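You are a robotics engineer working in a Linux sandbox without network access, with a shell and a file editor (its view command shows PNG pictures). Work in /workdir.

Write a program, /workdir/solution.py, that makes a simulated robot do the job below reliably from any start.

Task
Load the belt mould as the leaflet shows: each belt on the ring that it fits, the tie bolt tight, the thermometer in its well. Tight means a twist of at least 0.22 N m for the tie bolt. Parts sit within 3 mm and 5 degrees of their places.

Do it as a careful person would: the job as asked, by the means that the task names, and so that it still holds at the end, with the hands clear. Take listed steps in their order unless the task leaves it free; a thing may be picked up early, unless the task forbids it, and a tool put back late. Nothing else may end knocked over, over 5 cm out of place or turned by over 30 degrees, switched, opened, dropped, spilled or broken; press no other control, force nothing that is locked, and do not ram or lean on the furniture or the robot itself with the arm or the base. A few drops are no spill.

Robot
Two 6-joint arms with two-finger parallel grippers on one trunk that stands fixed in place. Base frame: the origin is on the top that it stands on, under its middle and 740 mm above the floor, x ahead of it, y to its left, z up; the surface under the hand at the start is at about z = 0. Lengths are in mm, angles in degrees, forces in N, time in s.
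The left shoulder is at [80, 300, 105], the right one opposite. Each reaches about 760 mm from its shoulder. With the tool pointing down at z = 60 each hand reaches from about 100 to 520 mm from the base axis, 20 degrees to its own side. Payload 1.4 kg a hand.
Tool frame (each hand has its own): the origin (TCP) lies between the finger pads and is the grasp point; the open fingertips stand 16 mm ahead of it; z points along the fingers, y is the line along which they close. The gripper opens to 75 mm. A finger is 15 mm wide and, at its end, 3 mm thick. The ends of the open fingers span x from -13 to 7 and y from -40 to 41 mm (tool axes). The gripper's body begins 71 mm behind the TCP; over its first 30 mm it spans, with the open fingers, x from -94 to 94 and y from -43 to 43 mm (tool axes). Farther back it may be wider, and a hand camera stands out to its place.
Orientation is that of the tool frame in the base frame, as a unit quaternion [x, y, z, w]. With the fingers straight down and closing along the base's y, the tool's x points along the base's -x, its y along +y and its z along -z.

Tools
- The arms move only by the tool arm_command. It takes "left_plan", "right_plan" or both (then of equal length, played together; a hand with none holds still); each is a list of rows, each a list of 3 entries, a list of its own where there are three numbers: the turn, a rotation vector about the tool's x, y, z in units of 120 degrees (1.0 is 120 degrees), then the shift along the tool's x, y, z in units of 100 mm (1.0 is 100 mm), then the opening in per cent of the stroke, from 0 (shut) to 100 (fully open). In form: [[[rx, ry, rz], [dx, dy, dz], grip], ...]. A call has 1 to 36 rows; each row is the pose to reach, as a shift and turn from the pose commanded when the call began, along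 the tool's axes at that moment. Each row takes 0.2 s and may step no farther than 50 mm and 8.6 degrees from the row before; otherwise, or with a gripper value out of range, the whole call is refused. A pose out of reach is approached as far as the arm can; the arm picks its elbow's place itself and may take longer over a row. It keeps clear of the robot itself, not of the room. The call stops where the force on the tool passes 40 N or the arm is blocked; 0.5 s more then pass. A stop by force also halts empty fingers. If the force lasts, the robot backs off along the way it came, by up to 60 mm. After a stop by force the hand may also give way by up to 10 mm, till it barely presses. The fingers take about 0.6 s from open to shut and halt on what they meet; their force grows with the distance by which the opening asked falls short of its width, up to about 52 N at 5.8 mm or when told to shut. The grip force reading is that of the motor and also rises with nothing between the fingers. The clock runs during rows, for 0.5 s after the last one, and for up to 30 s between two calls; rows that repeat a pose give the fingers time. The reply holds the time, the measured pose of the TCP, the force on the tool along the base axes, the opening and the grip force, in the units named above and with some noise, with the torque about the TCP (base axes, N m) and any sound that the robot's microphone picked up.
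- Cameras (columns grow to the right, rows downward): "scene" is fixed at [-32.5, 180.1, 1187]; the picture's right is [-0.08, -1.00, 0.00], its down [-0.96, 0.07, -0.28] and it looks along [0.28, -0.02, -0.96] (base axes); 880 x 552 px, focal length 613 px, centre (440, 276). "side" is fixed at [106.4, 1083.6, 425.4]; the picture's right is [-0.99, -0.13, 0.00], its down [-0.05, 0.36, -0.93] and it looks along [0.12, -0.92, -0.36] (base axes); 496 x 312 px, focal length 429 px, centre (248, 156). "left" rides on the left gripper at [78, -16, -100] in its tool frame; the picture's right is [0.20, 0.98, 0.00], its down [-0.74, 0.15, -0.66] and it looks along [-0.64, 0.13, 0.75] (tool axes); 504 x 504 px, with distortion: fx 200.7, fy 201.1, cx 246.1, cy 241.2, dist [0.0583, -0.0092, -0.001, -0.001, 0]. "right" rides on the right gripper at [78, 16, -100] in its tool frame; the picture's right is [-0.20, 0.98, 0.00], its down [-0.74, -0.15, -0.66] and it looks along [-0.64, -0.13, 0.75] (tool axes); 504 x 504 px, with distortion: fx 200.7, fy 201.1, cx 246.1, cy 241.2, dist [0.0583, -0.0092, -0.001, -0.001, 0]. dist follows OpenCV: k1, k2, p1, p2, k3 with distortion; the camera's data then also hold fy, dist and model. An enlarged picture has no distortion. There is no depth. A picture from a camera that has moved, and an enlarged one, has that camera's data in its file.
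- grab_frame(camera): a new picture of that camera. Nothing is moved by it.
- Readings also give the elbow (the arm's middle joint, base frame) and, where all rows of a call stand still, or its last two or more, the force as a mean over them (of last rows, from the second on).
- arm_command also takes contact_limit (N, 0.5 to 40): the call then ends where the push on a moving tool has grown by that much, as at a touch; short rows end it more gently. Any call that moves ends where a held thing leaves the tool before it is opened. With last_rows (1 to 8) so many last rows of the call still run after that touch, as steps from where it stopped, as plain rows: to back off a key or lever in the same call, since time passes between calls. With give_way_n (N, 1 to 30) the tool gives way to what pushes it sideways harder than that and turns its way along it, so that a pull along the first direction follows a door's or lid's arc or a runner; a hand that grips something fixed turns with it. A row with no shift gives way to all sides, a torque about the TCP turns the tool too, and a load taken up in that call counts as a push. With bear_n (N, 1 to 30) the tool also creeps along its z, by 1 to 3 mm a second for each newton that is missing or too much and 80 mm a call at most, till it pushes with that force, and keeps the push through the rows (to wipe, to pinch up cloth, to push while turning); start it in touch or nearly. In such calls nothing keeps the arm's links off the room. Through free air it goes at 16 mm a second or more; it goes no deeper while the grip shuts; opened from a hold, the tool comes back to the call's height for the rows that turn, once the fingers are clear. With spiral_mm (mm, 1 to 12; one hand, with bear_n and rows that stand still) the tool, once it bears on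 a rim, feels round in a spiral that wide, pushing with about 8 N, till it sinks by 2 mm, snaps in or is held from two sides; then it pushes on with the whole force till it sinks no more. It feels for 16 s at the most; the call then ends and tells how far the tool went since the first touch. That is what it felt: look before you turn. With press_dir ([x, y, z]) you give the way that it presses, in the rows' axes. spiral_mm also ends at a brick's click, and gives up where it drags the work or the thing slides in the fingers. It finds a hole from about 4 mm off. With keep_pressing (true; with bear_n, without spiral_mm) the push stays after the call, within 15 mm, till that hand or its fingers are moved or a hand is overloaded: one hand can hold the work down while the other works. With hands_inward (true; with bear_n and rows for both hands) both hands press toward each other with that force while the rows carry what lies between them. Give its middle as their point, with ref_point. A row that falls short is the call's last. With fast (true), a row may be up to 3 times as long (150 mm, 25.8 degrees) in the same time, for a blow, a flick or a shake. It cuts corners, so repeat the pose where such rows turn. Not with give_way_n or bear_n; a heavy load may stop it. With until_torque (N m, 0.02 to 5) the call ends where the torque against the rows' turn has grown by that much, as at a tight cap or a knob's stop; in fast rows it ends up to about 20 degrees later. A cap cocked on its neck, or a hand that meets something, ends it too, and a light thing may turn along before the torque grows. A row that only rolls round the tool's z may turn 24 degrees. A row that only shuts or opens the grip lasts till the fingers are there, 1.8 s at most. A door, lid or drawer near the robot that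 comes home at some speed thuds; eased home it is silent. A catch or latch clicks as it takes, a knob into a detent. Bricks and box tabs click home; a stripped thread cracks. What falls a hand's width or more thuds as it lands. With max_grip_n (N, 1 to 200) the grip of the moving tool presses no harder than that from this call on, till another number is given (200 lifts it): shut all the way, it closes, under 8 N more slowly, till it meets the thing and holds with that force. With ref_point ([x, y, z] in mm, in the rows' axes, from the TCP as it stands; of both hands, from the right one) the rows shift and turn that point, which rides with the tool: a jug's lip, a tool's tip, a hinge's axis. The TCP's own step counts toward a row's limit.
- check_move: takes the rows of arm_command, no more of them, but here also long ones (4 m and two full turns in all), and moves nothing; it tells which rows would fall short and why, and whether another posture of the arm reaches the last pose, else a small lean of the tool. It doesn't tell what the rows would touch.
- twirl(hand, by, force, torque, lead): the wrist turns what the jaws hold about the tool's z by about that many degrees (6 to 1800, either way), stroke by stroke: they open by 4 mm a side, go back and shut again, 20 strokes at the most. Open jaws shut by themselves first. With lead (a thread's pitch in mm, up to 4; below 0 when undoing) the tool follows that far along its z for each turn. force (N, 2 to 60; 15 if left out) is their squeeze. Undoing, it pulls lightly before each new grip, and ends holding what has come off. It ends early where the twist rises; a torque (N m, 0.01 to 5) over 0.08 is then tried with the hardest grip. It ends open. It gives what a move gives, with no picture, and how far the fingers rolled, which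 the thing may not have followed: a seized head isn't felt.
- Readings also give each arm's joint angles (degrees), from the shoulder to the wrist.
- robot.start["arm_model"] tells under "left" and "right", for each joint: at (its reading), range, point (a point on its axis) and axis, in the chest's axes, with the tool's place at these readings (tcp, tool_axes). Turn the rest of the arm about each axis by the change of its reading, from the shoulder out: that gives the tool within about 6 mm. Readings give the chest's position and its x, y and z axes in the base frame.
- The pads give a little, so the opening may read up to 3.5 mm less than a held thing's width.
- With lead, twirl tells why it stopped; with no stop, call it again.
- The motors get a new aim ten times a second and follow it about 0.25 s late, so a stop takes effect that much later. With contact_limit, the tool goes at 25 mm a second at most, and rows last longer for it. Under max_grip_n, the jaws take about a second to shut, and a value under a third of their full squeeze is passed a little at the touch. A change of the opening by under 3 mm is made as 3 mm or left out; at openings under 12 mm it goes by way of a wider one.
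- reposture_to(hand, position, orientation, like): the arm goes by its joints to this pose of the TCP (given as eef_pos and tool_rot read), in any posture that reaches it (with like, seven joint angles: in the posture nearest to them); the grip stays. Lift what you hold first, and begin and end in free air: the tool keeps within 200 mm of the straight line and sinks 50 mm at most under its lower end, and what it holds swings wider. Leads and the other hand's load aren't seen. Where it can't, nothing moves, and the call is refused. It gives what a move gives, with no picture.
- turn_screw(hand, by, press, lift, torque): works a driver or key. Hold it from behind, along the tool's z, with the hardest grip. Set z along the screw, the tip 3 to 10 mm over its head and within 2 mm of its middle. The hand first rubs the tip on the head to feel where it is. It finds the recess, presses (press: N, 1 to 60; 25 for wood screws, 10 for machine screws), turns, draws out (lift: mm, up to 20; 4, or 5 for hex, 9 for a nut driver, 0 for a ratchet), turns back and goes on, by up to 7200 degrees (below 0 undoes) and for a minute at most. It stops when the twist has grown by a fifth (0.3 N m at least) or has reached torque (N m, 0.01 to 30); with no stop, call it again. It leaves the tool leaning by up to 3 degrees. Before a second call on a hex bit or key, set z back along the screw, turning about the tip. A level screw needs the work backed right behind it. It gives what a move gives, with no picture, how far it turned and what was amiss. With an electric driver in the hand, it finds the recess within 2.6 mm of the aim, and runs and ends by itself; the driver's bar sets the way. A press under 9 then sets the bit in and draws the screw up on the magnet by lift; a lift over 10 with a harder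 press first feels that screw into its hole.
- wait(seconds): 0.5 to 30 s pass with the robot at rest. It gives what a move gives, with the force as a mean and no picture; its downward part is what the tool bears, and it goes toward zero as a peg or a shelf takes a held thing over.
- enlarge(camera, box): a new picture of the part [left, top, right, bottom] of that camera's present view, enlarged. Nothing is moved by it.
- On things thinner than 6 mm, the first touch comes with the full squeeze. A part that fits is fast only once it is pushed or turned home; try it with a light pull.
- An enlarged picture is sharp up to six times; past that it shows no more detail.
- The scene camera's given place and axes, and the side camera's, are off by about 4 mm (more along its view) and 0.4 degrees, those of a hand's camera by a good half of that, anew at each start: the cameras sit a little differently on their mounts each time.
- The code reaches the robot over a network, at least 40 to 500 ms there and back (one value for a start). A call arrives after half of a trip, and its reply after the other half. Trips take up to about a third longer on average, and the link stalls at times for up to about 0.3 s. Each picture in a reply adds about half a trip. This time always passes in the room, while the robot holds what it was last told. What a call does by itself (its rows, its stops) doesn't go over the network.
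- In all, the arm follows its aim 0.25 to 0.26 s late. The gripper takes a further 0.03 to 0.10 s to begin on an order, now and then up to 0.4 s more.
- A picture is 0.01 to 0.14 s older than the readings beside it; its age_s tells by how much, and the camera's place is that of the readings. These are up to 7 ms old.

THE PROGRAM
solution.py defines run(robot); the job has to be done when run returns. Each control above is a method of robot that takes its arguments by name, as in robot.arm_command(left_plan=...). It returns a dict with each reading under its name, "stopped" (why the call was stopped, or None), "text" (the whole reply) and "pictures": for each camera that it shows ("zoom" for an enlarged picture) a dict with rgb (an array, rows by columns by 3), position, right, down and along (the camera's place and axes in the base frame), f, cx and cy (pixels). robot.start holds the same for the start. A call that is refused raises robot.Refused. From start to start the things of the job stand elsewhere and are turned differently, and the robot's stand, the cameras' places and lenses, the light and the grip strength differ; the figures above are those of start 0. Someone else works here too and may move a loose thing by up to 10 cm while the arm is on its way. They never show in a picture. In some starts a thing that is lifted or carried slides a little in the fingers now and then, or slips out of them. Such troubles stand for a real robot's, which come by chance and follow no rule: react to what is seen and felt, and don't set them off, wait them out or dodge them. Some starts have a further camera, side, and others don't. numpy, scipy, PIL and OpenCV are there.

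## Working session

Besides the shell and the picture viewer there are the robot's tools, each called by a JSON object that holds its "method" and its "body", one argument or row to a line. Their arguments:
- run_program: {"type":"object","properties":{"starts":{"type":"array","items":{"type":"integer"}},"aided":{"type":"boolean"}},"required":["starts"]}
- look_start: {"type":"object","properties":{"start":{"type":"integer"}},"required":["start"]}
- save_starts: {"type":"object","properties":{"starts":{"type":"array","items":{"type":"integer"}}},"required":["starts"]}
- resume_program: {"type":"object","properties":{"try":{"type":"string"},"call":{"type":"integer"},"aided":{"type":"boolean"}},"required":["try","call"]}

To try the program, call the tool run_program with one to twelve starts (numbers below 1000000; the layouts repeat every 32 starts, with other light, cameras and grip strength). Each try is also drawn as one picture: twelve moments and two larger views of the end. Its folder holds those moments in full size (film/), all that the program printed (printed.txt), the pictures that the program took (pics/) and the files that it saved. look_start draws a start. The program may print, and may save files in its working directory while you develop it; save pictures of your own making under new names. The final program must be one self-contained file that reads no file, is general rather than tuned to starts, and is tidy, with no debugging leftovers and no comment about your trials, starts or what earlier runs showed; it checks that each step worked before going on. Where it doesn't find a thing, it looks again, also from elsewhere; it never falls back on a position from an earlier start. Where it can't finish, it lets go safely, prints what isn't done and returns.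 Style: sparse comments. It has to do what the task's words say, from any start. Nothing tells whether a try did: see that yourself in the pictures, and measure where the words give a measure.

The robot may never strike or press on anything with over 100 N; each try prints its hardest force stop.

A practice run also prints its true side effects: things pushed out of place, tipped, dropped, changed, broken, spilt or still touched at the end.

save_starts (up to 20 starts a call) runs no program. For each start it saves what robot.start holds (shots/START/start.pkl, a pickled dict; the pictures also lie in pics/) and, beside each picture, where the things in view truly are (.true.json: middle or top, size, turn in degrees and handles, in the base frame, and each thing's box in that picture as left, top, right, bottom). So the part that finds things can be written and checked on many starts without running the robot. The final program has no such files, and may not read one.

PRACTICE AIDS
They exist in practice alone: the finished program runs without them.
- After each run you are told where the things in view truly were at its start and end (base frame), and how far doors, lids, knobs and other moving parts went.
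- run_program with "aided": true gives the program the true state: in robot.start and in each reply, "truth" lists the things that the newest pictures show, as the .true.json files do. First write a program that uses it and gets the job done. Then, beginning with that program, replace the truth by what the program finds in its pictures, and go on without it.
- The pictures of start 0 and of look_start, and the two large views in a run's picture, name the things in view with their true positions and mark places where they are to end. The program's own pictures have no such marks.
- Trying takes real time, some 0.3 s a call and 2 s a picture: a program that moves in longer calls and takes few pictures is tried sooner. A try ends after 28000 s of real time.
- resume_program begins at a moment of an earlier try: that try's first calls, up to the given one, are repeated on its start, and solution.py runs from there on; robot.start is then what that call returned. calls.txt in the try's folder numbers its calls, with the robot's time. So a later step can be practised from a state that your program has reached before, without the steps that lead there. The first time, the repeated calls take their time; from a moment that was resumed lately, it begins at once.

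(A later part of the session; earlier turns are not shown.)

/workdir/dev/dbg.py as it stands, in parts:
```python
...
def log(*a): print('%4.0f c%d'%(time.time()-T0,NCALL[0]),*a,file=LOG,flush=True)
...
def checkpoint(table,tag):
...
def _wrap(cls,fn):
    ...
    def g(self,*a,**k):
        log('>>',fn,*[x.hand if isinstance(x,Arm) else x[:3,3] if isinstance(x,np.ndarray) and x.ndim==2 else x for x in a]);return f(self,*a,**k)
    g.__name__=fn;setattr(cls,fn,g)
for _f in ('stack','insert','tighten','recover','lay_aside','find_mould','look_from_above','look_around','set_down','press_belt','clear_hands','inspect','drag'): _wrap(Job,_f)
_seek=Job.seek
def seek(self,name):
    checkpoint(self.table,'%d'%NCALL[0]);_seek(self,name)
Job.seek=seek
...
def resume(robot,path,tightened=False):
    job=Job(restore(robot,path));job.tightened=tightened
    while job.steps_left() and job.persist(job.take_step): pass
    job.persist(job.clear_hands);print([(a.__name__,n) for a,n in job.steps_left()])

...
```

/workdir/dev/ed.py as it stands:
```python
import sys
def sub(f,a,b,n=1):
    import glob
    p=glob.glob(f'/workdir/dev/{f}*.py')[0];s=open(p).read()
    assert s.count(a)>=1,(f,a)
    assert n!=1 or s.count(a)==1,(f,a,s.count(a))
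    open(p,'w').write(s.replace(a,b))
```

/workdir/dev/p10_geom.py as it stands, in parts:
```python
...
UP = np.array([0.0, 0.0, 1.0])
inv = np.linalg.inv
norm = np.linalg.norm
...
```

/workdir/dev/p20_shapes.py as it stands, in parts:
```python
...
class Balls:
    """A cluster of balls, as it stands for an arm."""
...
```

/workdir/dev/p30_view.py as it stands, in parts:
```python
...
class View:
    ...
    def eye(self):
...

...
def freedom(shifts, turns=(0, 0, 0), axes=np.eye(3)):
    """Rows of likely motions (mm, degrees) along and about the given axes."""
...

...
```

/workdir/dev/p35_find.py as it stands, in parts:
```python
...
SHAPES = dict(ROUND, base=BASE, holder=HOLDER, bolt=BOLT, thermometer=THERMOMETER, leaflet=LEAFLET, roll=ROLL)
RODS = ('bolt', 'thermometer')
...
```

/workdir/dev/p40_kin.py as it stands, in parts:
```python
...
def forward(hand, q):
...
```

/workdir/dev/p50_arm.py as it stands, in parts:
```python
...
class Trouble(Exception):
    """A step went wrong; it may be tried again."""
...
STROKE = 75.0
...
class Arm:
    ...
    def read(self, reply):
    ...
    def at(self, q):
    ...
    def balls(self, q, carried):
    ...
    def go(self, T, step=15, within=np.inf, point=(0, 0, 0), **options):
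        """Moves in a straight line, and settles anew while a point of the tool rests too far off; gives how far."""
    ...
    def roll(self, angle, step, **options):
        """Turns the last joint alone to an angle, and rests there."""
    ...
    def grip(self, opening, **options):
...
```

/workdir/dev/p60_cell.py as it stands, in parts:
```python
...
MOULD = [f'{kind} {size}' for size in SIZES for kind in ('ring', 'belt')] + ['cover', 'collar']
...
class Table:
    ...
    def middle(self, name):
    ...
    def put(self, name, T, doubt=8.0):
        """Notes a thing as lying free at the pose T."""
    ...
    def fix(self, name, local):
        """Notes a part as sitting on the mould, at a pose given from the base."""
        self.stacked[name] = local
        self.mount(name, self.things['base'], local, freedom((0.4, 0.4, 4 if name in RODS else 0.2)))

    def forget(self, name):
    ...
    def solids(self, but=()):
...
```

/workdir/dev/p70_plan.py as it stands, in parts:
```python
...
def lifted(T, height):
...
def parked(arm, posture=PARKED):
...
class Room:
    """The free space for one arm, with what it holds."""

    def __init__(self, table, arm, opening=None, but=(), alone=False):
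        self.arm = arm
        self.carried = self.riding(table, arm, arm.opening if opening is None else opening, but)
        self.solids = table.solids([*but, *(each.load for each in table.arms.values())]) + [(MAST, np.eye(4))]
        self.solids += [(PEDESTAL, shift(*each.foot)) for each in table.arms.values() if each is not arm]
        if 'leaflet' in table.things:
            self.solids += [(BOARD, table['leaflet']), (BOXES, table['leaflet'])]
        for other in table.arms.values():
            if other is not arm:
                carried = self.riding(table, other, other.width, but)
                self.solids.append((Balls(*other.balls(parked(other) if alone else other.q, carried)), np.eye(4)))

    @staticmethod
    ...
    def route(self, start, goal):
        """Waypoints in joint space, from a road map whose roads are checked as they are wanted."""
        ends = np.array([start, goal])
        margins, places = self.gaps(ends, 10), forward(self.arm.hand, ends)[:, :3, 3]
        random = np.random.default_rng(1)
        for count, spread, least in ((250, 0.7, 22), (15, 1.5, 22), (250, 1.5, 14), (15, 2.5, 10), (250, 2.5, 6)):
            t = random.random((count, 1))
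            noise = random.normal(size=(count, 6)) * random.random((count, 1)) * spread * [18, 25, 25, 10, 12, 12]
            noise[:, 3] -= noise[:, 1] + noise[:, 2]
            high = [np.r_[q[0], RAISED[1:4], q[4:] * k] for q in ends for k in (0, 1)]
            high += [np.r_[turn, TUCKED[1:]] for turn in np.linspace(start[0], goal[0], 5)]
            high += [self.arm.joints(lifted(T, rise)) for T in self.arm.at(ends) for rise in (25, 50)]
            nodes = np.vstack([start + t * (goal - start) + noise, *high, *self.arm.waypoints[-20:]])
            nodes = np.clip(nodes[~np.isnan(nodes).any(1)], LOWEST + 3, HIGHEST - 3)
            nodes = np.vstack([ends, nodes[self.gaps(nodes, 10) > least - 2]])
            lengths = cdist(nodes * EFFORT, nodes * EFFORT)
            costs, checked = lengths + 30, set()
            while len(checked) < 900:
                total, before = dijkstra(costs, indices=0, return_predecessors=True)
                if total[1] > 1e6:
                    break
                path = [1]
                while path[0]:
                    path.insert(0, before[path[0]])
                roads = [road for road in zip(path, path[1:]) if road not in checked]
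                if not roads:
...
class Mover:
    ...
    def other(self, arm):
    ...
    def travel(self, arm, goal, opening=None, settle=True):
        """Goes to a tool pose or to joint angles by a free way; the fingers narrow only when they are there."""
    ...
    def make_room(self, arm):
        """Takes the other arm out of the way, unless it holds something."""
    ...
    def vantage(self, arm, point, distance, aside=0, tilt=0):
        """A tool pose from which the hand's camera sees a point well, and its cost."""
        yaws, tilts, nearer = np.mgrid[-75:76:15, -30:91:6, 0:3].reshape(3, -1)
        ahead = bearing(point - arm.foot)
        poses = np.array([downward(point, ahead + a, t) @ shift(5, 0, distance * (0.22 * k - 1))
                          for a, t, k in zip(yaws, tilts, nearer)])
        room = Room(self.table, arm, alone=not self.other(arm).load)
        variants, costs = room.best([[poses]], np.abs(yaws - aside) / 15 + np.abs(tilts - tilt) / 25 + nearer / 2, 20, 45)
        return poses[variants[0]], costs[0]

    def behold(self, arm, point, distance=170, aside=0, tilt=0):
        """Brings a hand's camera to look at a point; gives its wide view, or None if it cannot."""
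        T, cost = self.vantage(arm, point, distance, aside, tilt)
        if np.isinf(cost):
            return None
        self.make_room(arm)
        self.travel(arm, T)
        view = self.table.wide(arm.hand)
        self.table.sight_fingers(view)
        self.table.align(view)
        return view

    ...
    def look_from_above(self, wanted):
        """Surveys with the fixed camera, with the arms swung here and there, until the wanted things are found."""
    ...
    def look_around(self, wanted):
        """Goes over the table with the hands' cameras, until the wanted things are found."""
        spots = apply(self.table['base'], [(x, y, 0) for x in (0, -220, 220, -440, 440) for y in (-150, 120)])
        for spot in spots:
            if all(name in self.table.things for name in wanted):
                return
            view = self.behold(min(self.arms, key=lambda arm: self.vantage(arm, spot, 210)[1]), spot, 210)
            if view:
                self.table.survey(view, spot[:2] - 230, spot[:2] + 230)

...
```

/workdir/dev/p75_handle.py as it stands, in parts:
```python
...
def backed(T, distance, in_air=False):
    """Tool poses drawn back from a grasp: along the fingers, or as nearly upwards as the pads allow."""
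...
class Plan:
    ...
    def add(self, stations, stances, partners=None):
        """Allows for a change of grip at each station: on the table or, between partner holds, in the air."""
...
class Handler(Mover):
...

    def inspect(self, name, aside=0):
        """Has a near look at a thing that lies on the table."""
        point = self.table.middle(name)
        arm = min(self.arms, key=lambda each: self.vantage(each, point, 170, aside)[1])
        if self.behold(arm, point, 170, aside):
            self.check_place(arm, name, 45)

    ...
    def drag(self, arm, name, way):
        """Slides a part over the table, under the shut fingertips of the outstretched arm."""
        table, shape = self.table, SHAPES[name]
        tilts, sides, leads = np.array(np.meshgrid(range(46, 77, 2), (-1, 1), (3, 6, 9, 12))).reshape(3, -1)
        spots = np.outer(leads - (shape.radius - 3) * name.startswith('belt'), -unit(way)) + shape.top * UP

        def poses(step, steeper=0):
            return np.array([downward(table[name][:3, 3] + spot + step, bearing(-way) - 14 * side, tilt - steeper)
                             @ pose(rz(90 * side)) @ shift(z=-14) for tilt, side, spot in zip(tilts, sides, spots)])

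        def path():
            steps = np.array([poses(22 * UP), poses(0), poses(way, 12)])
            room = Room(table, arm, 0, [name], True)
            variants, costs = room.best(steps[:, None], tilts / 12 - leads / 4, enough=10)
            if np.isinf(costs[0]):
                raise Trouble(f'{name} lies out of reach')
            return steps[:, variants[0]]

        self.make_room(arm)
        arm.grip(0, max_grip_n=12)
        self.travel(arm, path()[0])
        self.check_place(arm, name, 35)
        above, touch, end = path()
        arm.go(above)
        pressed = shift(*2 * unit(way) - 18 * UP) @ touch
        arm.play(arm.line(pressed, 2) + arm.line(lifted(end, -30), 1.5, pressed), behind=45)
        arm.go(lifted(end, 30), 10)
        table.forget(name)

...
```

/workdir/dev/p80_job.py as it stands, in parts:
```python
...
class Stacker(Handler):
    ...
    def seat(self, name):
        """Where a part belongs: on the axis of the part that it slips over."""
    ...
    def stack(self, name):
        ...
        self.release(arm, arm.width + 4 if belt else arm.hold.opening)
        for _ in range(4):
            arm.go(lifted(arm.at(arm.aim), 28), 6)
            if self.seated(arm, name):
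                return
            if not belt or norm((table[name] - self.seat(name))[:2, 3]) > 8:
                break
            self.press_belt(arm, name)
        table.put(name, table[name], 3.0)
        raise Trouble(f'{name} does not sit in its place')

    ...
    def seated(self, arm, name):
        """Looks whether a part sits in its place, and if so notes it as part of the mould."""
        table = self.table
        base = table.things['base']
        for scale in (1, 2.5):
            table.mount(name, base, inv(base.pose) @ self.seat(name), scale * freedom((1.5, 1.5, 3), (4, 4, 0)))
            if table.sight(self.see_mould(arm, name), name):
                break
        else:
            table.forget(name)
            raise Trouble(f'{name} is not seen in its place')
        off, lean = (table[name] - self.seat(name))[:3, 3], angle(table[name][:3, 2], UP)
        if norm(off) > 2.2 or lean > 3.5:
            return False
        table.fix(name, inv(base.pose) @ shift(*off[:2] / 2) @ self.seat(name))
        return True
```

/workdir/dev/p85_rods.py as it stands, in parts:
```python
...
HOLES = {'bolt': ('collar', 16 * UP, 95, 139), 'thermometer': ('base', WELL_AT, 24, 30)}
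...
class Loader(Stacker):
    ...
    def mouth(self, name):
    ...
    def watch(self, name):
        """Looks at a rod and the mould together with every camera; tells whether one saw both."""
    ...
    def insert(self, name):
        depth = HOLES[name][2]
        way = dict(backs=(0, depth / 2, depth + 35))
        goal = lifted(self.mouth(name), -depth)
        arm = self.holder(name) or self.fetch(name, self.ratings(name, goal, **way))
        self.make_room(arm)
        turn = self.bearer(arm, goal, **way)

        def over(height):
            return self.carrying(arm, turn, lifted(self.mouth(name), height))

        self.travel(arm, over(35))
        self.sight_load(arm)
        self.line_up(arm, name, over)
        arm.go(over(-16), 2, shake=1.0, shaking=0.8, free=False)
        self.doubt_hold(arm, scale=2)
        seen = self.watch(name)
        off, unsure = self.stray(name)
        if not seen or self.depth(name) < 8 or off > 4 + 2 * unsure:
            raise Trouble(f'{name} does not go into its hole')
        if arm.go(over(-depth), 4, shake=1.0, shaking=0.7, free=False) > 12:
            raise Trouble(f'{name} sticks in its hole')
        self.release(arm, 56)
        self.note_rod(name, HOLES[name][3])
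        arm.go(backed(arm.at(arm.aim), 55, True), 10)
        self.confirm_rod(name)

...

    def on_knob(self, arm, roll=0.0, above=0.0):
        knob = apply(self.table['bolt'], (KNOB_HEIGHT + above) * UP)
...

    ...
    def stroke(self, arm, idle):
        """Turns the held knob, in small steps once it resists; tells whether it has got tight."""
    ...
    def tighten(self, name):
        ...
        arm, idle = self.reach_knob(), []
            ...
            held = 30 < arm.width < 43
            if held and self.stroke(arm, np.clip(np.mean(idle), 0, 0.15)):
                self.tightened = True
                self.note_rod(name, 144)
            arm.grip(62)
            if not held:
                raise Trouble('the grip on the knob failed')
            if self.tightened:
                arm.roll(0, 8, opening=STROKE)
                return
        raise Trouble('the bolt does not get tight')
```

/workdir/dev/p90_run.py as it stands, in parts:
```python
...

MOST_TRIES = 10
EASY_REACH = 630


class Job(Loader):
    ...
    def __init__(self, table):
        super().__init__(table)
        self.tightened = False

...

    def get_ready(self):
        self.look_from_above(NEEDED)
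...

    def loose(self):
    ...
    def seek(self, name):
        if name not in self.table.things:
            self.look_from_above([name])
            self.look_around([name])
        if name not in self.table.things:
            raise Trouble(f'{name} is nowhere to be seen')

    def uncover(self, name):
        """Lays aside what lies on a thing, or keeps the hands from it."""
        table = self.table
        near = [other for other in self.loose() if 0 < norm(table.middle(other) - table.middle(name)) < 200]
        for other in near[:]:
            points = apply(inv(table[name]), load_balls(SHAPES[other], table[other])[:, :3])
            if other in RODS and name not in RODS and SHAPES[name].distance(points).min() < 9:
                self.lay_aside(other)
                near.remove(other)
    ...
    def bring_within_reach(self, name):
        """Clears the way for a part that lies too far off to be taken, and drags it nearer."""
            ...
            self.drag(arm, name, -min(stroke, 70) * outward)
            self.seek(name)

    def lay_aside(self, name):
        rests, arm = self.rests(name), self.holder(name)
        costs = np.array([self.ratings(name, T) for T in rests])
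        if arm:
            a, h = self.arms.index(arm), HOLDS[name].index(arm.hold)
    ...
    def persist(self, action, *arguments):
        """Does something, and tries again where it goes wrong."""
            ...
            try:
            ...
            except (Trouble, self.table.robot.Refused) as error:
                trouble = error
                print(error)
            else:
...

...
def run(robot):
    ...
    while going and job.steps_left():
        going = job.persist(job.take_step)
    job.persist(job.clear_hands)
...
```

```bash
cd /workdir; python - <<'E'
import sys;sys.path.insert(0,'dev')
from ed import sub
sub('p75',"""        above, touch, end = path()
        arm.go(above)
""","""        above, touch, end = path()
        self.travel(arm, above)
""")
# carry low
sub('p70',"""            costs, checked = lengths + 30, set()
""","""            heights = forward(self.arm.hand, nodes)[:, 2, 3] * bool(self.arm.load)
            costs, checked = lengths * (1 + ((heights + heights[:, None]) / 300) ** 2) + 30, set()
""")
sub('p70','''"""Waypoints in joint space, from a road map whose roads are checked as they are wanted."""''',
 '''"""Waypoints in joint space, from a road map whose roads are checked as they are wanted; loads stay low."""''')
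# berth
sub('p70',"def __init__(self, table, arm, opening=None, but=(), alone=False):","def __init__(self, table, arm, opening=None, but=(), alone=False, berth=0):")
sub('p70',"""                self.solids.append((Balls(*other.balls(parked(other) if alone else other.q, carried)), np.eye(4)))
""","""                centres, radii = other.balls(parked(other) if alone else other.q, carried)
                self.solids.append((Balls(centres, radii + berth), np.eye(4)))
""")
sub('p70',"room = Room(self.table, arm, alone=not self.other(arm).load)","room = Room(self.table, arm, alone=not self.other(arm).load, berth=20)")
sub('p60',"freedom((0.4, 0.4, 4 if name in RODS else 0.2))","freedom((0.4, 0.4, 2.5 if name in RODS else 0.2))")
# rods
sub('p85',"""        if arm.go(over(-depth), 4""","""        self.make_room(arm)
        if arm.go(over(-depth), 4""")
s=open('dev/p85_rods.py').read()
a=s.index("        self.note_rod(name, HOLES[name][3])");b=s.index("    def on_knob")
s=s[:a]+'''        self.note_rod(name)
        arm.go(backed(arm.at(arm.aim), 55, True), 10)

    def note_rod(self, name, screwed_in=0):
        self.table.fix(name, inv(self.table['base']) @ lifted(self.mouth(name), -HOLES[name][3] - screwed_in))

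    def confirm(self, name):
        """Looks whether a rod stands in its hole, from one side and another."""
        table, point = self.table, self.table.middle(name) + SHAPES[name].bound / 2 * UP
        for aside in (0, 45):
            for arm in sorted(self.arms, key=lambda each: self.vantage(each, point, 190, aside, 50)[1]):
                self.note_rod(name)
                if self.behold(arm, point, 190, aside, 50) and self.watch(name):
                    return self.note_rod(name)
        table.forget(name)
        raise Trouble(f'{name} is not seen in its hole')

'''+s[b:]
s=s.replace("""            if held and self.stroke(arm, np.clip(np.mean(idle), 0, 0.15)):
                self.tightened = True
                self.note_rod(name, 144)
            arm.grip(62)
            if not held:
                raise Trouble('the grip on the knob failed')
            if self.tightened:
                arm.roll(0, 8, opening=STROKE)
                return
""","""            tight = held and self.stroke(arm, np.clip(np.mean(idle), 0, 0.15))
            arm.grip(62)
            if not held:
                raise Trouble('the grip on the knob failed')
            if tight:
                self.note_rod(name, 5)
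                return arm.roll(0, 8, opening=STROKE)
""")
open('dev/p85_rods.py','w').write(s)
s=open('dev/p90_run.py').read()
a=s.index("        self.tightened = False");b=s.index("    def get_ready")
s=s[:a]+'''        self.steps = [(self.stack, name) for name in MOULD] + [
            (self.insert, 'bolt'), (self.confirm, 'bolt'), (self.tighten, 'bolt'),
            (self.insert, 'thermometer'), (self.confirm, 'thermometer')]
        self.done = set()

    def steps_left(self):
        return [(action, name) for action, name in self.steps if name not in self.table.stacked
                or action in (self.confirm, self.tighten) and (action, name) not in self.done]

'''+s[b:]
s=s.replace("""        self.seek(name)
        if name in self.loose():
            self.bring_within_reach(name)
            self.uncover(name)
        action(name)
""","""        if name not in self.table.things:
            return self.seek(name)
        if name in self.loose():
            self.bring_within_reach(name)
            self.uncover(name)
        action(name)
        self.done.add((action, name))
""")
open('dev/p90_run.py','w').write(s)
E
grep -n "def take_step" -A12 dev/p90_run.py
```

```text
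139:    def take_step(self):
140-        action, name = self.steps_left()[0]
141-        if name not in self.table.things:
142-            return self.seek(name)
143-        if name in self.loose():
144-            self.bring_within_reach(name)
145-            self.uncover(name)
146-        action(name)
147-        self.done.add((action, name))
148-
149-    def clear_hands(self):
150-        for arm in self.arms:
151-            if arm.load:
```

```bash
cd /workdir; python - <<'E'
import sys;sys.path.insert(0,'dev')
from ed import sub
sub('p70','''    def behold(self, arm''','''    def observers(self, *look):
        """The arms, the one with the better vantage first."""
        return sorted(self.arms, key=lambda arm: self.vantage(arm, *look)[1])

    def behold(self, arm''')
sub('p70',"self.behold(min(self.arms, key=lambda arm: self.vantage(arm, spot, 210)[1]), spot, 210)","self.behold(self.observers(spot, 210)[0], spot, 210)")
sub('p75',"""    def inspect(self, name, aside=0):""","""    def inspect(self, name):""")
sub('p75',"""        arm = min(self.arms, key=lambda each: self.vantage(each, point, 170, aside)[1])
        if self.behold(arm, point, 170, aside):""","""        arm = self.observers(point, 170)[0]
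        if self.behold(arm, point, 170):""")
sub('p85',"""        table, point = self.table, self.table.middle(name) + SHAPES[name].bound / 2 * UP
        for aside in (0, 45):
            for arm in sorted(self.arms, key=lambda each: self.vantage(each, point, 190, aside, 50)[1]):
                self.note_rod(name)
                if self.behold(arm, point, 190, aside, 50) and self.watch(name):
                    return self.note_rod(name)
        table.forget(name)
""","""        self.note_rod(name)
        point = self.table.middle(name) + SHAPES[name].bound / 2 * UP
        for aside in (0, 45):
            for arm in self.observers(point, 190, aside, 50):
                if self.behold(arm, point, 190, aside, 50) and self.watch(name):
                    return self.note_rod(name)
        self.table.forget(name)
""")
sub('p90','''        if name not in self.table.things:
            self.look_from_above([name])
            self.look_around([name])
        if name not in self.table.things:
            raise Trouble(f'{name} is nowhere to be seen')
''','''        self.look_from_above([name])
        self.look_around([name])
        return name in self.table.things

    def look_in_place(self, name):
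        """Looks whether a thing that is nowhere on the table is on the mould after all."""
        if name in RODS:
            return self.confirm(name)
        point = self.seat(name)[:3, 3]
        arm = self.observers(point, 150, 0, 30)[0]
        self.behold(arm, point, 150, 0, 30)
        self.seated(arm, name)
''')
sub('p90',"""            self.seek(name)

    def lay_aside""","""            if not self.seek(name):
                raise Trouble(f'{name} is nowhere to be seen')

    def lay_aside""")
sub('p90',"""        if name not in self.table.things:
            return self.seek(name)
        if name in self.loose():""","""        if not self.seek(name):
            return self.look_in_place(name)
        if name in self.loose():""")
sub('p90',"MOST_TRIES = 10\n","MOST_TRIES = 10\nMOST_FAILURES = 40\n")
sub('p90',"self.done = set()","self.done, self.failures = set(), 0")
sub('p90',"""                trouble = error
""","""                trouble, self.failures = error, self.failures + 1
""")
sub('p90',"going = job.persist(job.take_step)","going = job.persist(job.take_step) and job.failures < MOST_FAILURES")
sub('p80',"""        table.put(name, table[name], 3.0)
        raise Trouble(f'{name} does not sit""","""        raise Trouble(f'{name} does not sit""")
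sub('p80',"""        if norm(off) > 2.2 or lean > 3.5:
            return False""","""        if norm(off) > 2.2 or lean > 3.5:
            table.put(name, table[name], 3.0)
            return False""")
sub('dbg',"checkpoint(self.table,'%d'%NCALL[0]);_seek(self,name)","checkpoint(self.table,'%d'%NCALL[0]);return _seek(self,name)")
sub('dbg',"job.tightened=tightened","job.done={(job.confirm,'bolt'),(job.tighten,'bolt')} if tightened else set()")
sub('dbg',"'inspect','drag')","'inspect','drag','confirm','look_in_place')")
sub('dbg',"        log('>>',fn,","        if fn[:5]!='look_' or fn=='look_in_place' or any(n not in self.table.things for n in a[0]): log('>>',fn,")
s=open('dev/dbg.py').read()
s=s.replace("for x in a]);return f(self,*a,**k)","for x in a])\n        return f(self,*a,**k)")
open('dev/dbg.py','w').write(s)
E
./mk e0; grep -n "def _wrap" -A7 dev/dbg.py
```

```text
98:def _wrap(cls,fn):
99-    f=getattr(cls,fn)
100-    def g(self,*a,**k):
101-        if fn[:5]!='look_' or fn=='look_in_place' or any(n not in self.table.things for n in a[0]): log('>>',fn,*[x.hand if isinstance(x,Arm) else x[:3,3] if isinstance(x,np.ndarray) and x.ndim==2 else x for x in a])
102-        return f(self,*a,**k)
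103-    g.__name__=fn;setattr(cls,fn,g)
104-for _f in ('stack','insert','tighten','recover','lay_aside','find_mould','look_from_above','look_around','set_down','press_belt','clear_hands','inspect','drag','confirm','look_in_place'): _wrap(Job,_f)
105-_seek=Job.seek
```

{"method": "run_program", "body": {
  "starts": [172,164,168,169,171,173,175,177,180,181,182,179],
  "aided": true
}}

```text
start 172: the program ran to its end; ended at 1279 s after 455 calls; force stops 0; side effects: none; picture: runs/042_start172/film.png
truly, at the start (base frame, mm): largest mould ring middle [297.0, 253.0, 13.0], turned -46.0 degrees; uncured belt middle [364.0, -287.0, 6.0], turned -12.0 degrees; large mould ring middle [85.0, 151.0, 13.0], turned -20.0 degrees; uncured belt middle [448.0, -190.0, 6.0], turned 143.0 degrees; medium mould ring middle [355.0, 72.0, 13.0], turned -45.0 degrees; uncured belt middle [605.0, -383.0, 6.0], turned 84.0 degrees; small mould ring middle [185.0, 79.0, 13.0], turned -97.0 degrees; uncured belt middle [161.0, -85.0, 6.0], turned 53.0 degrees; smallest mould ring middle [447.0, 63.0, 13.0], turned -51.0 degrees; uncured belt middle [362.0, -537.0, 6.0], turned -72.0 degrees; mould cover middle [462.0, -53.0, 10.0], turned 115.0 degrees; thrust collar middle [211.0, -199.0, 8.0], turned -4.0 degrees; dial thermometer middle [573.0, -593.0, 34.0], turned -170.0 degrees; tie bolt middle [229.0, -541.0, 12.0], turned -170.0 degrees; bolt holder middle [455.0, -430.0, 45.0], turned -90.0 degrees; mould base middle [305.0, -100.0, 24.0], turned -90.0 degrees
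truly, at the end (base frame, mm): largest mould ring middle [305.0, -100.0, 31.0], turned -97.0 degrees; uncured belt middle [305.0, -99.0, 32.0], turned 17.0 degrees; large mould ring middle [306.0, -100.0, 52.0], turned -100.0 degrees; uncured belt middle [305.0, -100.0, 53.0], turned 162.0 degrees; medium mould ring middle [306.0, -100.0, 73.0], turned -55.0 degrees; uncured belt middle [306.0, -100.0, 74.0], turned 125.0 degrees; small mould ring middle [305.0, -100.0, 94.0], turned -128.0 degrees; uncured belt middle [305.0, -100.0, 95.0], turned 29.0 degrees; smallest mould ring middle [305.0, -100.0, 115.0], turned -83.0 degrees; uncured belt middle [305.0, -100.0, 116.0], turned 2.0 degrees; mould cover middle [305.0, -100.0, 132.0], turned 97.0 degrees; thrust collar middle [305.0, -100.0, 145.0], turned 57.0 degrees; dial thermometer middle [305.0, -169.0, 52.0], turned 101.0 degrees; tie bolt middle [305.0, -100.0, 94.0], turned -162.0 degrees
The mould is loaded.

start 164: the program ran to its end; ended at 1363 s after 478 calls; force stops 0; side effects: none; picture: runs/042_start164/film.png
truly, at the start (base frame, mm): largest mould ring middle [160.0, 428.0, 13.0], turned -174.0 degrees; uncured belt middle [333.0, -409.0, 6.0], turned -88.0 degrees; large mould ring middle [259.0, 348.0, 13.0], turned 105.0 degrees; uncured belt middle [245.0, -193.0, 6.0], turned -91.0 degrees; medium mould ring middle [417.0, 432.0, 13.0], turned 162.0 degrees; uncured belt middle [682.0, -182.0, 6.0], turned 32.0 degrees; small mould ring middle [223.0, -40.0, 13.0], turned -156.0 degrees; uncured belt middle [318.0, -81.0, 6.0], turned 116.0 degrees; smallest mould ring middle [311.0, 242.0, 13.0], turned -105.0 degrees; uncured belt middle [204.0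, 99.0, 6.0], turned 88.0 degrees; mould cover middle [493.0, 21.0, 10.0], turned -12.0 degrees; thrust collar middle [405.0, 56.0, 8.0], turned -28.0 degrees; dial thermometer middle [274.0, -288.0, 34.0], turned 85.0 degrees; tie bolt middle [412.0, -40.0, 12.0], turned 3.0 degrees; bolt holder middle [455.0, -230.0, 45.0], turned -90.0 degrees; mould base middle [305.0, 100.0, 24.0], turned -90.0 degrees
truly, at the end (base frame, mm): largest mould ring middle [306.0, 100.0, 31.0], turned 66.0 degrees; uncured belt middle [306.0, 100.0, 32.0], turned -7.0 degrees; large mould ring middle [306.0, 100.0, 52.0], turned 55.0 degrees; uncured belt middle [306.0, 100.0, 53.0], turned -42.0 degrees; medium mould ring middle [306.0, 101.0, 73.0], turned 100.0 degrees; uncured belt middle [306.0, 101.0, 74.0], turned 80.0 degrees; small mould ring middle [306.0, 101.0, 94.0], turned -139.0 degrees; uncured belt middle [305.0, 101.0, 95.0], turned 132.0 degrees; smallest mould ring middle [305.0, 101.0, 115.0], turned -136.0 degrees; uncured belt middle [306.0, 101.0, 116.0], turned 106.0 degrees; mould cover middle [305.0, 101.0, 132.0], turned -22.0 degrees; thrust collar middle [305.0, 101.0, 145.0], turned -18.0 degrees; dial thermometer middle [306.0, 31.0, 52.0], turned 165.0 degrees; tie bolt middle [305.0, 100.0, 94.0], turned 39.0 degrees
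The mould is loaded.

start 168: the program ran to its end; ended at 1435 s after 464 calls; force stops 0; side effects: none; picture: runs/042_start168/film.png
truly, at the start (base frame, mm): largest mould ring middle [421.0, 331.0, 13.0], turned -57.0 degrees; uncured belt middle [467.0, 53.0, 6.0], turned 120.0 degrees; large mould ring middle [474.0, 435.0, 13.0], turned -121.0 degrees; uncured belt middle [359.0, -176.0, 6.0], turned 66.0 degrees; medium mould ring middle [130.0, 479.0, 13.0], turned 172.0 degrees; uncured belt middle [260.0, -415.0, 6.0], turned -82.0 degrees; small mould ring middle [186.0, 90.0, 13.0], turned -43.0 degrees; uncured belt middle [445.0, 145.0, 6.0], turned 49.0 degrees; smallest mould ring middle [307.0, 293.0, 13.0], turned -5.0 degrees; uncured belt middle [332.0, -327.0, 6.0], turned 171.0 degrees; mould cover middle [369.0, 495.0, 10.0], turned -35.0 degrees; thrust collar middle [192.0, 259.0, 8.0], turned 22.0 degrees; dial thermometer middle [227.0, -27.0, 34.0], turned -30.0 degrees; tie bolt middle [445.0, 143.0, 17.0], turned 81.0 degrees; bolt holder middle [455.0, -230.0, 45.0], turned -90.0 degrees; mould base middle [305.0, 100.0, 24.0], turned -90.0 degrees
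truly, at the end (base frame, mm): largest mould ring middle [305.0, 100.0, 31.0], turned -99.0 degrees; uncured belt middle [305.0, 100.0, 32.0], turned 118.0 degrees; large mould ring middle [305.0, 101.0, 52.0], turned 178.0 degrees; uncured belt middle [305.0, 101.0, 53.0], turned 105.0 degrees; medium mould ring middle [305.0, 101.0, 73.0], turned 52.0 degrees; uncured belt middle [305.0, 100.0, 74.0], turned 5.0 degrees; small mould ring middle [305.0, 101.0, 94.0], turned -23.0 degrees; uncured belt middle [305.0, 101.0, 95.0], turned 32.0 degrees; smallest mould ring middle [305.0, 100.0, 115.0], turned -43.0 degrees; uncured belt middle [306.0, 101.0, 116.0], turned -136.0 degrees; mould cover middle [306.0, 100.0, 132.0], turned -106.0 degrees; thrust collar middle [306.0, 100.0, 145.0], turned -38.0 degrees; dial thermometer middle [305.0, 31.0, 52.0], turned -130.0 degrees; tie bolt middle [305.0, 100.0, 94.0], turned 132.0 degrees
The mould is loaded.

start 169: the program ran to its end; ended at 1520 s after 462 calls; force stops 0; side effects: none; picture: runs/042_start169/film.png
truly, at the start (base frame, mm): largest mould ring middle [210.0, 86.0, 13.0], turned -127.0 degrees; uncured belt middle [607.0, -279.0, 6.0], turned 141.0 degrees; large mould ring middle [233.0, -203.0, 13.0], turned -17.0 degrees; uncured belt middle [221.0, -316.0, 6.0], turned -26.0 degrees; medium mould ring middle [84.0, 76.0, 13.0], turned 52.0 degrees; uncured belt middle [428.0, -30.0, 6.0], turned 100.0 degrees; small mould ring middle [16.0, 127.0, 13.0], turned 115.0 degrees; uncured belt middle [147.0, -180.0, 6.0], turned 31.0 degrees; smallest mould ring middle [83.0, -46.0, 13.0], turned -32.0 degrees; uncured belt middle [351.0, -208.0, 6.0], turned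 108.0 degrees; mould cover middle [144.0, 157.0, 10.0], turned -101.0 degrees; thrust collar middle [-26.0, -83.0, 8.0], turned 84.0 degrees; dial thermometer middle [497.0, -171.0, 34.0], turned -39.0 degrees; tie bolt middle [544.0, -219.0, 12.0], turned -165.0 degrees; leaflet middle [492.0, 173.0, 133.0], turned -49.0 degrees; bolt holder middle [619.0, -185.0, 45.0], turned -43.0 degrees
truly, at the end (base frame, mm): largest mould ring middle [286.0, -67.0, 31.0], turned -140.0 degrees; uncured belt middle [286.0, -67.0, 32.0], turned 176.0 degrees; large mould ring middle [286.0, -67.0, 52.0], turned -7.0 degrees; uncured belt middle [286.0, -66.0, 53.0], turned 49.0 degrees; medium mould ring middle [286.0, -66.0, 73.0], turned 62.0 degrees; uncured belt middle [286.0, -67.0, 74.0], turned 107.0 degrees; small mould ring middle [286.0, -66.0, 94.0], turned 134.0 degrees; uncured belt middle [286.0, -66.0, 95.0], turned 60.0 degrees; smallest mould ring middle [286.0, -66.0, 115.0], turned -62.0 degrees; uncured belt middle [286.0, -66.0, 116.0], turned 145.0 degrees; mould cover middle [286.0, -66.0, 132.0], turned -151.0 degrees; thrust collar middle [286.0, -66.0, 145.0], turned 33.0 degrees; dial thermometer middle [334.0, -114.0, 52.0], turned 50.0 degrees; tie bolt middle [286.0, -67.0, 94.0], turned 144.0 degrees; medium box of flat belts middle [152.0, 576.0, 50.0], turned -42.0 degrees
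ring 60 was not where it had been seen
something keeps the hand from thermometer
The mould is loaded.

start 171: the program ran to its end; ended at 1464 s after 474 calls; force stops 0; side effects: none; picture: runs/042_start171/film.png
truly, at the start (base frame, mm): largest mould ring middle [421.0, 193.0, 13.0], turned -57.0 degrees; uncured belt middle [440.0, -357.0, 6.0], turned 77.0 degrees; large mould ring middle [433.0, 483.0, 13.0], turned -141.0 degrees; uncured belt middle [214.0, -355.0, 6.0], turned 78.0 degrees; medium mould ring middle [527.0, 364.0, 13.0], turned -126.0 degrees; uncured belt middle [588.0, -267.0, 6.0], turned -91.0 degrees; small mould ring middle [228.0, 391.0, 13.0], turned -3.0 degrees; uncured belt middle [337.0, -318.0, 6.0], turned -47.0 degrees; smallest mould ring middle [189.0, 122.0, 13.0], turned 134.0 degrees; uncured belt middle [430.0, -23.0, 6.0], turned 86.0 degrees; mould cover middle [269.0, 274.0, 10.0], turned -63.0 degrees; thrust collar middle [373.0, 305.0, 8.0], turned -72.0 degrees; dial thermometer middle [372.0, -361.0, 11.0], turned -56.0 degrees; tie bolt middle [296.0, -137.0, 12.0], turned -169.0 degrees; bolt holder middle [456.0, -236.0, 45.0], turned -90.0 degrees; mould base middle [305.0, 100.0, 24.0], turned -90.0 degrees
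truly, at the end (base frame, mm): largest mould ring middle [306.0, 100.0, 31.0], turned -76.0 degrees; uncured belt middle [306.0, 99.0, 32.0], turned 135.0 degrees; large mould ring middle [306.0, 100.0, 52.0], turned 149.0 degrees; uncured belt middle [306.0, 100.0, 53.0], turned -166.0 degrees; medium mould ring middle [306.0, 100.0, 73.0], turned -115.0 degrees; uncured belt middle [306.0, 100.0, 74.0], turned -30.0 degrees; small mould ring middle [306.0, 100.0, 94.0], turned -94.0 degrees; uncured belt middle [306.0, 100.0, 95.0], turned 19.0 degrees; smallest mould ring middle [306.0, 100.0, 115.0], turned 144.0 degrees; uncured belt middle [306.0, 100.0, 116.0], turned 85.0 degrees; mould cover middle [306.0, 100.0, 132.0], turned -105.0 degrees; thrust collar middle [306.0, 100.0, 145.0], turned -115.0 degrees; dial thermometer middle [306.0, 32.0, 52.0], turned -111.0 degrees; tie bolt middle [305.0, 100.0, 94.0], turned 60.0 degrees
The mould is loaded.

start 173: the program ran to its end; ended at 1259 s after 438 calls; force stops 0; side effects: none; picture: runs/042_start173/film.png
truly, at the start (base frame, mm): largest mould ring middle [429.0, 197.0, 13.0], turned 162.0 degrees; uncured belt middle [279.0, -339.0, 6.0], turned -123.0 degrees; large mould ring middle [201.0, 168.0, 13.0], turned -9.0 degrees; uncured belt middle [350.0, -210.0, 6.0], turned -29.0 degrees; medium mould ring middle [183.0, 364.0, 13.0], turned -147.0 degrees; uncured belt middle [118.0, -101.0, 6.0], turned 104.0 degrees; small mould ring middle [286.0, 178.0, 13.0], turned -22.0 degrees; uncured belt middle [512.0, -169.0, 6.0], turned -171.0 degrees; smallest mould ring middle [449.0, 32.0, 13.0], turned 164.0 degrees; uncured belt middle [324.0, -128.0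, 6.0], turned 4.0 degrees; mould cover middle [343.0, 380.0, 10.0], turned 90.0 degrees; thrust collar middle [445.0, 362.0, 8.0], turned 98.0 degrees; dial thermometer middle [176.0, -179.0, 12.0], turned -27.0 degrees; tie bolt middle [340.0, -471.0, 12.0], turned 43.0 degrees; bolt holder middle [455.0, -330.0, 45.0], turned -90.0 degrees; leaflet middle [649.0, 101.0, 133.0], turned -92.0 degrees
truly, at the end (base frame, mm): largest mould ring middle [305.0, 0.0, 31.0], turned 122.0 degrees; uncured belt middle [305.0, -1.0, 32.0], turned -57.0 degrees; large mould ring middle [305.0, 0.0, 52.0], turned -29.0 degrees; uncured belt middle [305.0, 0.0, 53.0], turned 4.0 degrees; medium mould ring middle [305.0, 0.0, 73.0], turned 93.0 degrees; uncured belt middle [305.0, 0.0, 74.0], turned 134.0 degrees; small mould ring middle [305.0, 0.0, 94.0], turned -42.0 degrees; uncured belt middle [305.0, 0.0, 95.0], turned -142.0 degrees; smallest mould ring middle [305.0, 0.0, 115.0], turned 142.0 degrees; uncured belt middle [305.0, 0.0, 116.0], turned 18.0 degrees; mould cover middle [305.0, -1.0, 132.0], turned 20.0 degrees; thrust collar middle [305.0, 0.0, 145.0], turned 37.0 degrees; dial thermometer middle [304.0, -68.0, 52.0], turned 26.0 degrees; tie bolt middle [305.0, 0.0, 94.0], turned -31.0 degrees
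The mould is loaded.

start 175: the program ran to its end; ended at 1416 s after 501 calls; force stops 0; side effects: none; picture: runs/042_start175/film.png
truly, at the start (base frame, mm): largest mould ring middle [224.0, 598.0, 13.0], turned -40.0 degrees; uncured belt middle [281.0, -380.0, 6.0], turned -94.0 degrees; large mould ring middle [468.0, 111.0, 13.0], turned -83.0 degrees; uncured belt middle [326.0, -42.0, 6.0], turned 78.0 degrees; medium mould ring middle [222.0, 264.0, 13.0], turned 147.0 degrees; uncured belt middle [629.0, -239.0, 6.0], turned -175.0 degrees; small mould ring middle [183.0, 87.0, 13.0], turned -132.0 degrees; uncured belt middle [216.0, -61.0, 6.0], turned 28.0 degrees; smallest mould ring middle [381.0, 236.0, 13.0], turned -5.0 degrees; uncured belt middle [370.0, -251.0, 6.0], turned 178.0 degrees; mould cover middle [431.0, 410.0, 10.0], turned -1.0 degrees; thrust collar middle [343.0, 323.0, 8.0], turned 45.0 degrees; dial thermometer middle [389.0, -233.0, 14.0], turned 150.0 degrees; tie bolt middle [406.0, -26.0, 17.0], turned -75.0 degrees; bolt holder middle [435.0, -149.0, 45.0], turned -100.0 degrees; mould base middle [305.0, 100.0, 24.0], turned -90.0 degrees
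truly, at the end (base frame, mm): largest mould ring middle [305.0, 100.0, 31.0], turned -139.0 degrees; uncured belt middle [305.0, 100.0, 32.0], turned -23.0 degrees; large mould ring middle [305.0, 100.0, 52.0], turned -103.0 degrees; uncured belt middle [305.0, 101.0, 53.0], turned 83.0 degrees; medium mould ring middle [305.0, 100.0, 73.0], turned 96.0 degrees; uncured belt middle [305.0, 100.0, 74.0], turned -123.0 degrees; small mould ring middle [305.0, 101.0, 94.0], turned -112.0 degrees; uncured belt middle [305.0, 101.0, 95.0], turned 60.0 degrees; smallest mould ring middle [306.0, 101.0, 115.0], turned -35.0 degrees; uncured belt middle [306.0, 101.0, 116.0], turned -137.0 degrees; mould cover middle [306.0, 101.0, 132.0], turned -61.0 degrees; thrust collar middle [306.0, 101.0, 145.0], turned -6.0 degrees; dial thermometer middle [306.0, 32.0, 52.0], turned -38.0 degrees; tie bolt middle [305.0, 100.0, 94.0], turned -38.0 degrees
The mould is loaded.

start 177: the program ran to its end; ended at 1395 s after 490 calls; force stops 0; side effects: none; picture: runs/042_start177/film.png
truly, at the start (base frame, mm): largest mould ring middle [156.0, 243.0, 13.0], turned 154.0 degrees; uncured belt middle [250.0, -166.0, 6.0], turned -96.0 degrees; large mould ring middle [190.0, 143.0, 13.0], turned -109.0 degrees; uncured belt middle [373.0, -261.0, 6.0], turned -85.0 degrees; medium mould ring middle [246.0, 351.0, 13.0], turned -171.0 degrees; uncured belt middle [113.0, -55.0, 6.0], turned -153.0 degrees; small mould ring middle [393.0, -38.0, 13.0], turned -42.0 degrees; uncured belt middle [201.0, -34.0, 6.0], turned -91.0 degrees; smallest mould ring middle [186.0, 35.0, 13.0], turned -122.0 degrees; uncured belt middle [449.0, 222.0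, 6.0], turned -110.0 degrees; mould cover middle [411.0, 294.0, 10.0], turned -34.0 degrees; thrust collar middle [340.0, 495.0, 8.0], turned -111.0 degrees; dial thermometer middle [334.0, -83.0, 19.0], turned -104.0 degrees; tie bolt middle [321.0, -202.0, 12.0], turned -8.0 degrees; bolt holder middle [455.0, -230.0, 45.0], turned -90.0 degrees; mould base middle [305.0, 100.0, 24.0], turned -90.0 degrees
truly, at the end (base frame, mm): largest mould ring middle [305.0, 100.0, 31.0], turned 115.0 degrees; uncured belt middle [304.0, 100.0, 32.0], turned -85.0 degrees; large mould ring middle [305.0, 99.0, 52.0], turned -97.0 degrees; uncured belt middle [304.0, 99.0, 53.0], turned -34.0 degrees; medium mould ring middle [305.0, 99.0, 73.0], turned 141.0 degrees; uncured belt middle [305.0, 99.0, 74.0], turned -112.0 degrees; small mould ring middle [305.0, 99.0, 94.0], turned -32.0 degrees; uncured belt middle [305.0, 99.0, 95.0], turned -62.0 degrees; smallest mould ring middle [305.0, 100.0, 115.0], turned -93.0 degrees; uncured belt middle [305.0, 100.0, 116.0], turned -138.0 degrees; mould cover middle [305.0, 100.0, 132.0], turned -64.0 degrees; thrust collar middle [305.0, 100.0, 145.0], turned 178.0 degrees; dial thermometer middle [306.0, 31.0, 52.0], turned -102.0 degrees; tie bolt middle [305.0, 100.0, 94.0], turned -156.0 degrees
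The mould is loaded.

start 180: the program ran to its end; ended at 1326 s after 472 calls; force stops 0; side effects: none; picture: runs/042_start180/film.png
truly, at the start (base frame, mm): largest mould ring middle [352.0, 392.0, 13.0], turned -107.0 degrees; uncured belt middle [135.0, 23.0, 6.0], turned 12.0 degrees; large mould ring middle [311.0, -93.0, 13.0], turned -151.0 degrees; uncured belt middle [423.0, -80.0, 6.0], turned -126.0 degrees; medium mould ring middle [252.0, 262.0, 13.0], turned 136.0 degrees; uncured belt middle [93.0, -61.0, 6.0], turned -164.0 degrees; small mould ring middle [120.0, 166.0, 13.0], turned 59.0 degrees; uncured belt middle [302.0, -184.0, 6.0], turned 11.0 degrees; smallest mould ring middle [360.0, 525.0, 13.0], turned 59.0 degrees; uncured belt middle [375.0, -415.0, 6.0], turned 16.0 degrees; mould cover middle [205.0, 357.0, 10.0], turned -25.0 degrees; thrust collar middle [449.0, 24.0, 8.0], turned 90.0 degrees; dial thermometer middle [519.0, -66.0, 34.0], turned -26.0 degrees; tie bolt middle [292.0, -363.0, 12.0], turned 148.0 degrees; bolt holder middle [455.0, -230.0, 45.0], turned -90.0 degrees; mould base middle [305.0, 100.0, 24.0], turned -90.0 degrees
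truly, at the end (base frame, mm): largest mould ring middle [305.0, 100.0, 31.0], turned -167.0 degrees; uncured belt middle [304.0, 100.0, 32.0], turned 45.0 degrees; large mould ring middle [305.0, 100.0, 52.0], turned -131.0 degrees; uncured belt middle [305.0, 100.0, 53.0], turned -95.0 degrees; medium mould ring middle [305.0, 100.0, 73.0], turned 87.0 degrees; uncured belt middle [306.0, 99.0, 74.0], turned -121.0 degrees; small mould ring middle [306.0, 100.0, 94.0], turned 53.0 degrees; uncured belt middle [306.0, 100.0, 95.0], turned 37.0 degrees; smallest mould ring middle [306.0, 100.0, 115.0], turned -22.0 degrees; uncured belt middle [306.0, 99.0, 116.0], turned 94.0 degrees; mould cover middle [305.0, 100.0, 132.0], turned -125.0 degrees; thrust collar middle [305.0, 100.0, 145.0], turned 100.0 degrees; dial thermometer middle [306.0, 31.0, 52.0], turned 66.0 degrees; tie bolt middle [305.0, 100.0, 94.0], turned 177.0 degrees
The mould is loaded.

start 181: the program ran to its end; ended at 1405 s after 489 calls; force stops 0; side effects: none; picture: runs/042_start181/film.png
truly, at the start (base frame, mm): largest mould ring middle [505.0, 458.0, 13.0], turned -148.0 degrees; uncured belt middle [164.0, -11.0, 6.0], turned -116.0 degrees; large mould ring middle [207.0, 360.0, 13.0], turned 17.0 degrees; uncured belt middle [245.0, -391.0, 6.0], turned -70.0 degrees; medium mould ring middle [371.0, 289.0, 13.0], turned 130.0 degrees; uncured belt middle [289.0, -276.0, 6.0], turned -14.0 degrees; small mould ring middle [449.0, 213.0, 13.0], turned -8.0 degrees; uncured belt middle [304.0, -125.0, 6.0], turned 87.0 degrees; smallest mould ring middle [167.0, 246.0, 13.0], turned 5.0 degrees; uncured belt middle [411.0, 25.0, 6.0], turned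 -88.0 degrees; mould cover middle [310.0, 544.0, 10.0], turned 82.0 degrees; thrust collar middle [328.0, 486.0, 8.0], turned 110.0 degrees; dial thermometer middle [400.0, -415.0, 34.0], turned 127.0 degrees; tie bolt middle [427.0, -186.0, 18.0], turned -59.0 degrees; bolt holder middle [455.0, -230.0, 45.0], turned -90.0 degrees; mould base middle [305.0, 100.0, 24.0], turned -90.0 degrees
truly, at the end (base frame, mm): largest mould ring middle [306.0, 100.0, 31.0], turned 152.0 degrees; uncured belt middle [305.0, 99.0, 32.0], turned -85.0 degrees; large mould ring middle [306.0, 100.0, 52.0], turned -73.0 degrees; uncured belt middle [306.0, 100.0, 53.0], turned 17.0 degrees; medium mould ring middle [306.0, 100.0, 73.0], turned 89.0 degrees; uncured belt middle [306.0, 100.0, 74.0], turned 38.0 degrees; small mould ring middle [306.0, 100.0, 94.0], turned -39.0 degrees; uncured belt middle [306.0, 100.0, 95.0], turned 102.0 degrees; smallest mould ring middle [305.0, 99.0, 115.0], turned -46.0 degrees; uncured belt middle [305.0, 99.0, 116.0], turned -109.0 degrees; mould cover middle [305.0, 99.0, 132.0], turned -7.0 degrees; thrust collar middle [305.0, 99.0, 145.0], turned 31.0 degrees; dial thermometer middle [305.0, 31.0, 52.0], turned -58.0 degrees; tie bolt middle [305.0, 100.0, 94.0], turned 157.0 degrees
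The mould is loaded.

start 182: the program ran to its end; ended at 1268 s after 444 calls; force stops 0; side effects: none; picture: runs/042_start182/film.png
truly, at the start (base frame, mm): largest mould ring middle [276.0, 589.0, 13.0], turned 17.0 degrees; uncured belt middle [264.0, 5.0, 6.0], turned 175.0 degrees; large mould ring middle [316.0, 438.0, 13.0], turned 54.0 degrees; uncured belt middle [128.0, -188.0, 6.0], turned 172.0 degrees; medium mould ring middle [535.0, 523.0, 13.0], turned 169.0 degrees; uncured belt middle [517.0, -208.0, 6.0], turned -5.0 degrees; small mould ring middle [173.0, 485.0, 13.0], turned 31.0 degrees; uncured belt middle [152.0, -78.0, 6.0], turned -41.0 degrees; smallest mould ring middle [440.0, 425.0, 13.0], turned 19.0 degrees; uncured belt middle [289.0, -178.0, 6.0], turned 74.0 degrees; mould cover middle [400.0, 537.0, 10.0], turned 60.0 degrees; thrust collar middle [248.0, 346.0, 8.0], turned 154.0 degrees; dial thermometer middle [374.0, -271.0, 34.0], turned 69.0 degrees; tie bolt middle [412.0, 58.0, 12.0], turned -10.0 degrees; mould base middle [305.0, 200.0, 24.0], turned -90.0 degrees; bolt holder middle [364.0, -126.0, 45.0], turned -85.0 degrees
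truly, at the end (base frame, mm): largest mould ring middle [305.0, 200.0, 31.0], turned -53.0 degrees; uncured belt middle [305.0, 200.0, 32.0], turned -143.0 degrees; large mould ring middle [305.0, 201.0, 52.0], turned 4.0 degrees; uncured belt middle [304.0, 201.0, 53.0], turned -124.0 degrees; medium mould ring middle [304.0, 200.0, 73.0], turned 124.0 degrees; uncured belt middle [304.0, 200.0, 74.0], turned 46.0 degrees; small mould ring middle [305.0, 200.0, 94.0], turned -49.0 degrees; uncured belt middle [305.0, 200.0, 95.0], turned 11.0 degrees; smallest mould ring middle [305.0, 200.0, 115.0], turned -21.0 degrees; uncured belt middle [305.0, 200.0, 116.0], turned 119.0 degrees; mould cover middle [305.0, 200.0, 132.0], turned -1.0 degrees; thrust collar middle [306.0, 200.0, 145.0], turned 104.0 degrees; dial thermometer middle [306.0, 133.0, 52.0], turned -178.0 degrees; tie bolt middle [305.0, 200.0, 94.0], turned 94.0 degrees
left arm cannot reach
The mould is loaded.

start 179: the program ran to its end; ended at 1289 s after 461 calls; force stops 0; side effects: none; picture: runs/042_start179/film.png
truly, at the start (base frame, mm): largest mould ring middle [446.0, 235.0, 13.0], turned -71.0 degrees; uncured belt middle [303.0, 27.0, 6.0], turned 39.0 degrees; large mould ring middle [296.0, 513.0, 13.0], turned 20.0 degrees; uncured belt middle [588.0, -170.0, 6.0], turned 179.0 degrees; medium mould ring middle [452.0, 525.0, 13.0], turned 105.0 degrees; uncured belt middle [198.0, -155.0, 6.0], turned -108.0 degrees; small mould ring middle [438.0, 106.0, 13.0], turned -171.0 degrees; uncured belt middle [394.0, 7.0, 6.0], turned -131.0 degrees; smallest mould ring middle [143.0, 216.0, 13.0], turned 110.0 degrees; uncured belt middle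 [291.0, -187.0, 6.0], turned -179.0 degrees; mould cover middle [313.0, 595.0, 10.0], turned -40.0 degrees; thrust collar middle [327.0, 408.0, 8.0], turned -108.0 degrees; dial thermometer middle [406.0, -78.0, 34.0], turned -58.0 degrees; tie bolt middle [220.0, -31.0, 12.0], turned 82.0 degrees; mould base middle [305.0, 200.0, 24.0], turned -90.0 degrees; bolt holder middle [455.0, -130.0, 45.0], turned -90.0 degrees
truly, at the end (base frame, mm): largest mould ring middle [305.0, 200.0, 31.0], turned -82.0 degrees; uncured belt middle [304.0, 200.0, 32.0], turned 57.0 degrees; large mould ring middle [304.0, 200.0, 52.0], turned -42.0 degrees; uncured belt middle [304.0, 199.0, 53.0], turned -134.0 degrees; medium mould ring middle [304.0, 199.0, 73.0], turned 55.0 degrees; uncured belt middle [304.0, 199.0, 74.0], turned -44.0 degrees; small mould ring middle [305.0, 199.0, 94.0], turned -162.0 degrees; uncured belt middle [305.0, 200.0, 95.0], turned -108.0 degrees; smallest mould ring middle [305.0, 199.0, 115.0], turned 90.0 degrees; uncured belt middle [305.0, 199.0, 116.0], turned -138.0 degrees; mould cover middle [305.0, 200.0, 132.0], turned -110.0 degrees; thrust collar middle [305.0, 200.0, 145.0], turned -149.0 degrees; dial thermometer middle [306.0, 132.0, 52.0], turned 110.0 degrees; tie bolt middle [305.0, 200.0, 94.0], turned 153.0 degrees
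belt 48 was not where it had been seen
The mould is loaded.
```

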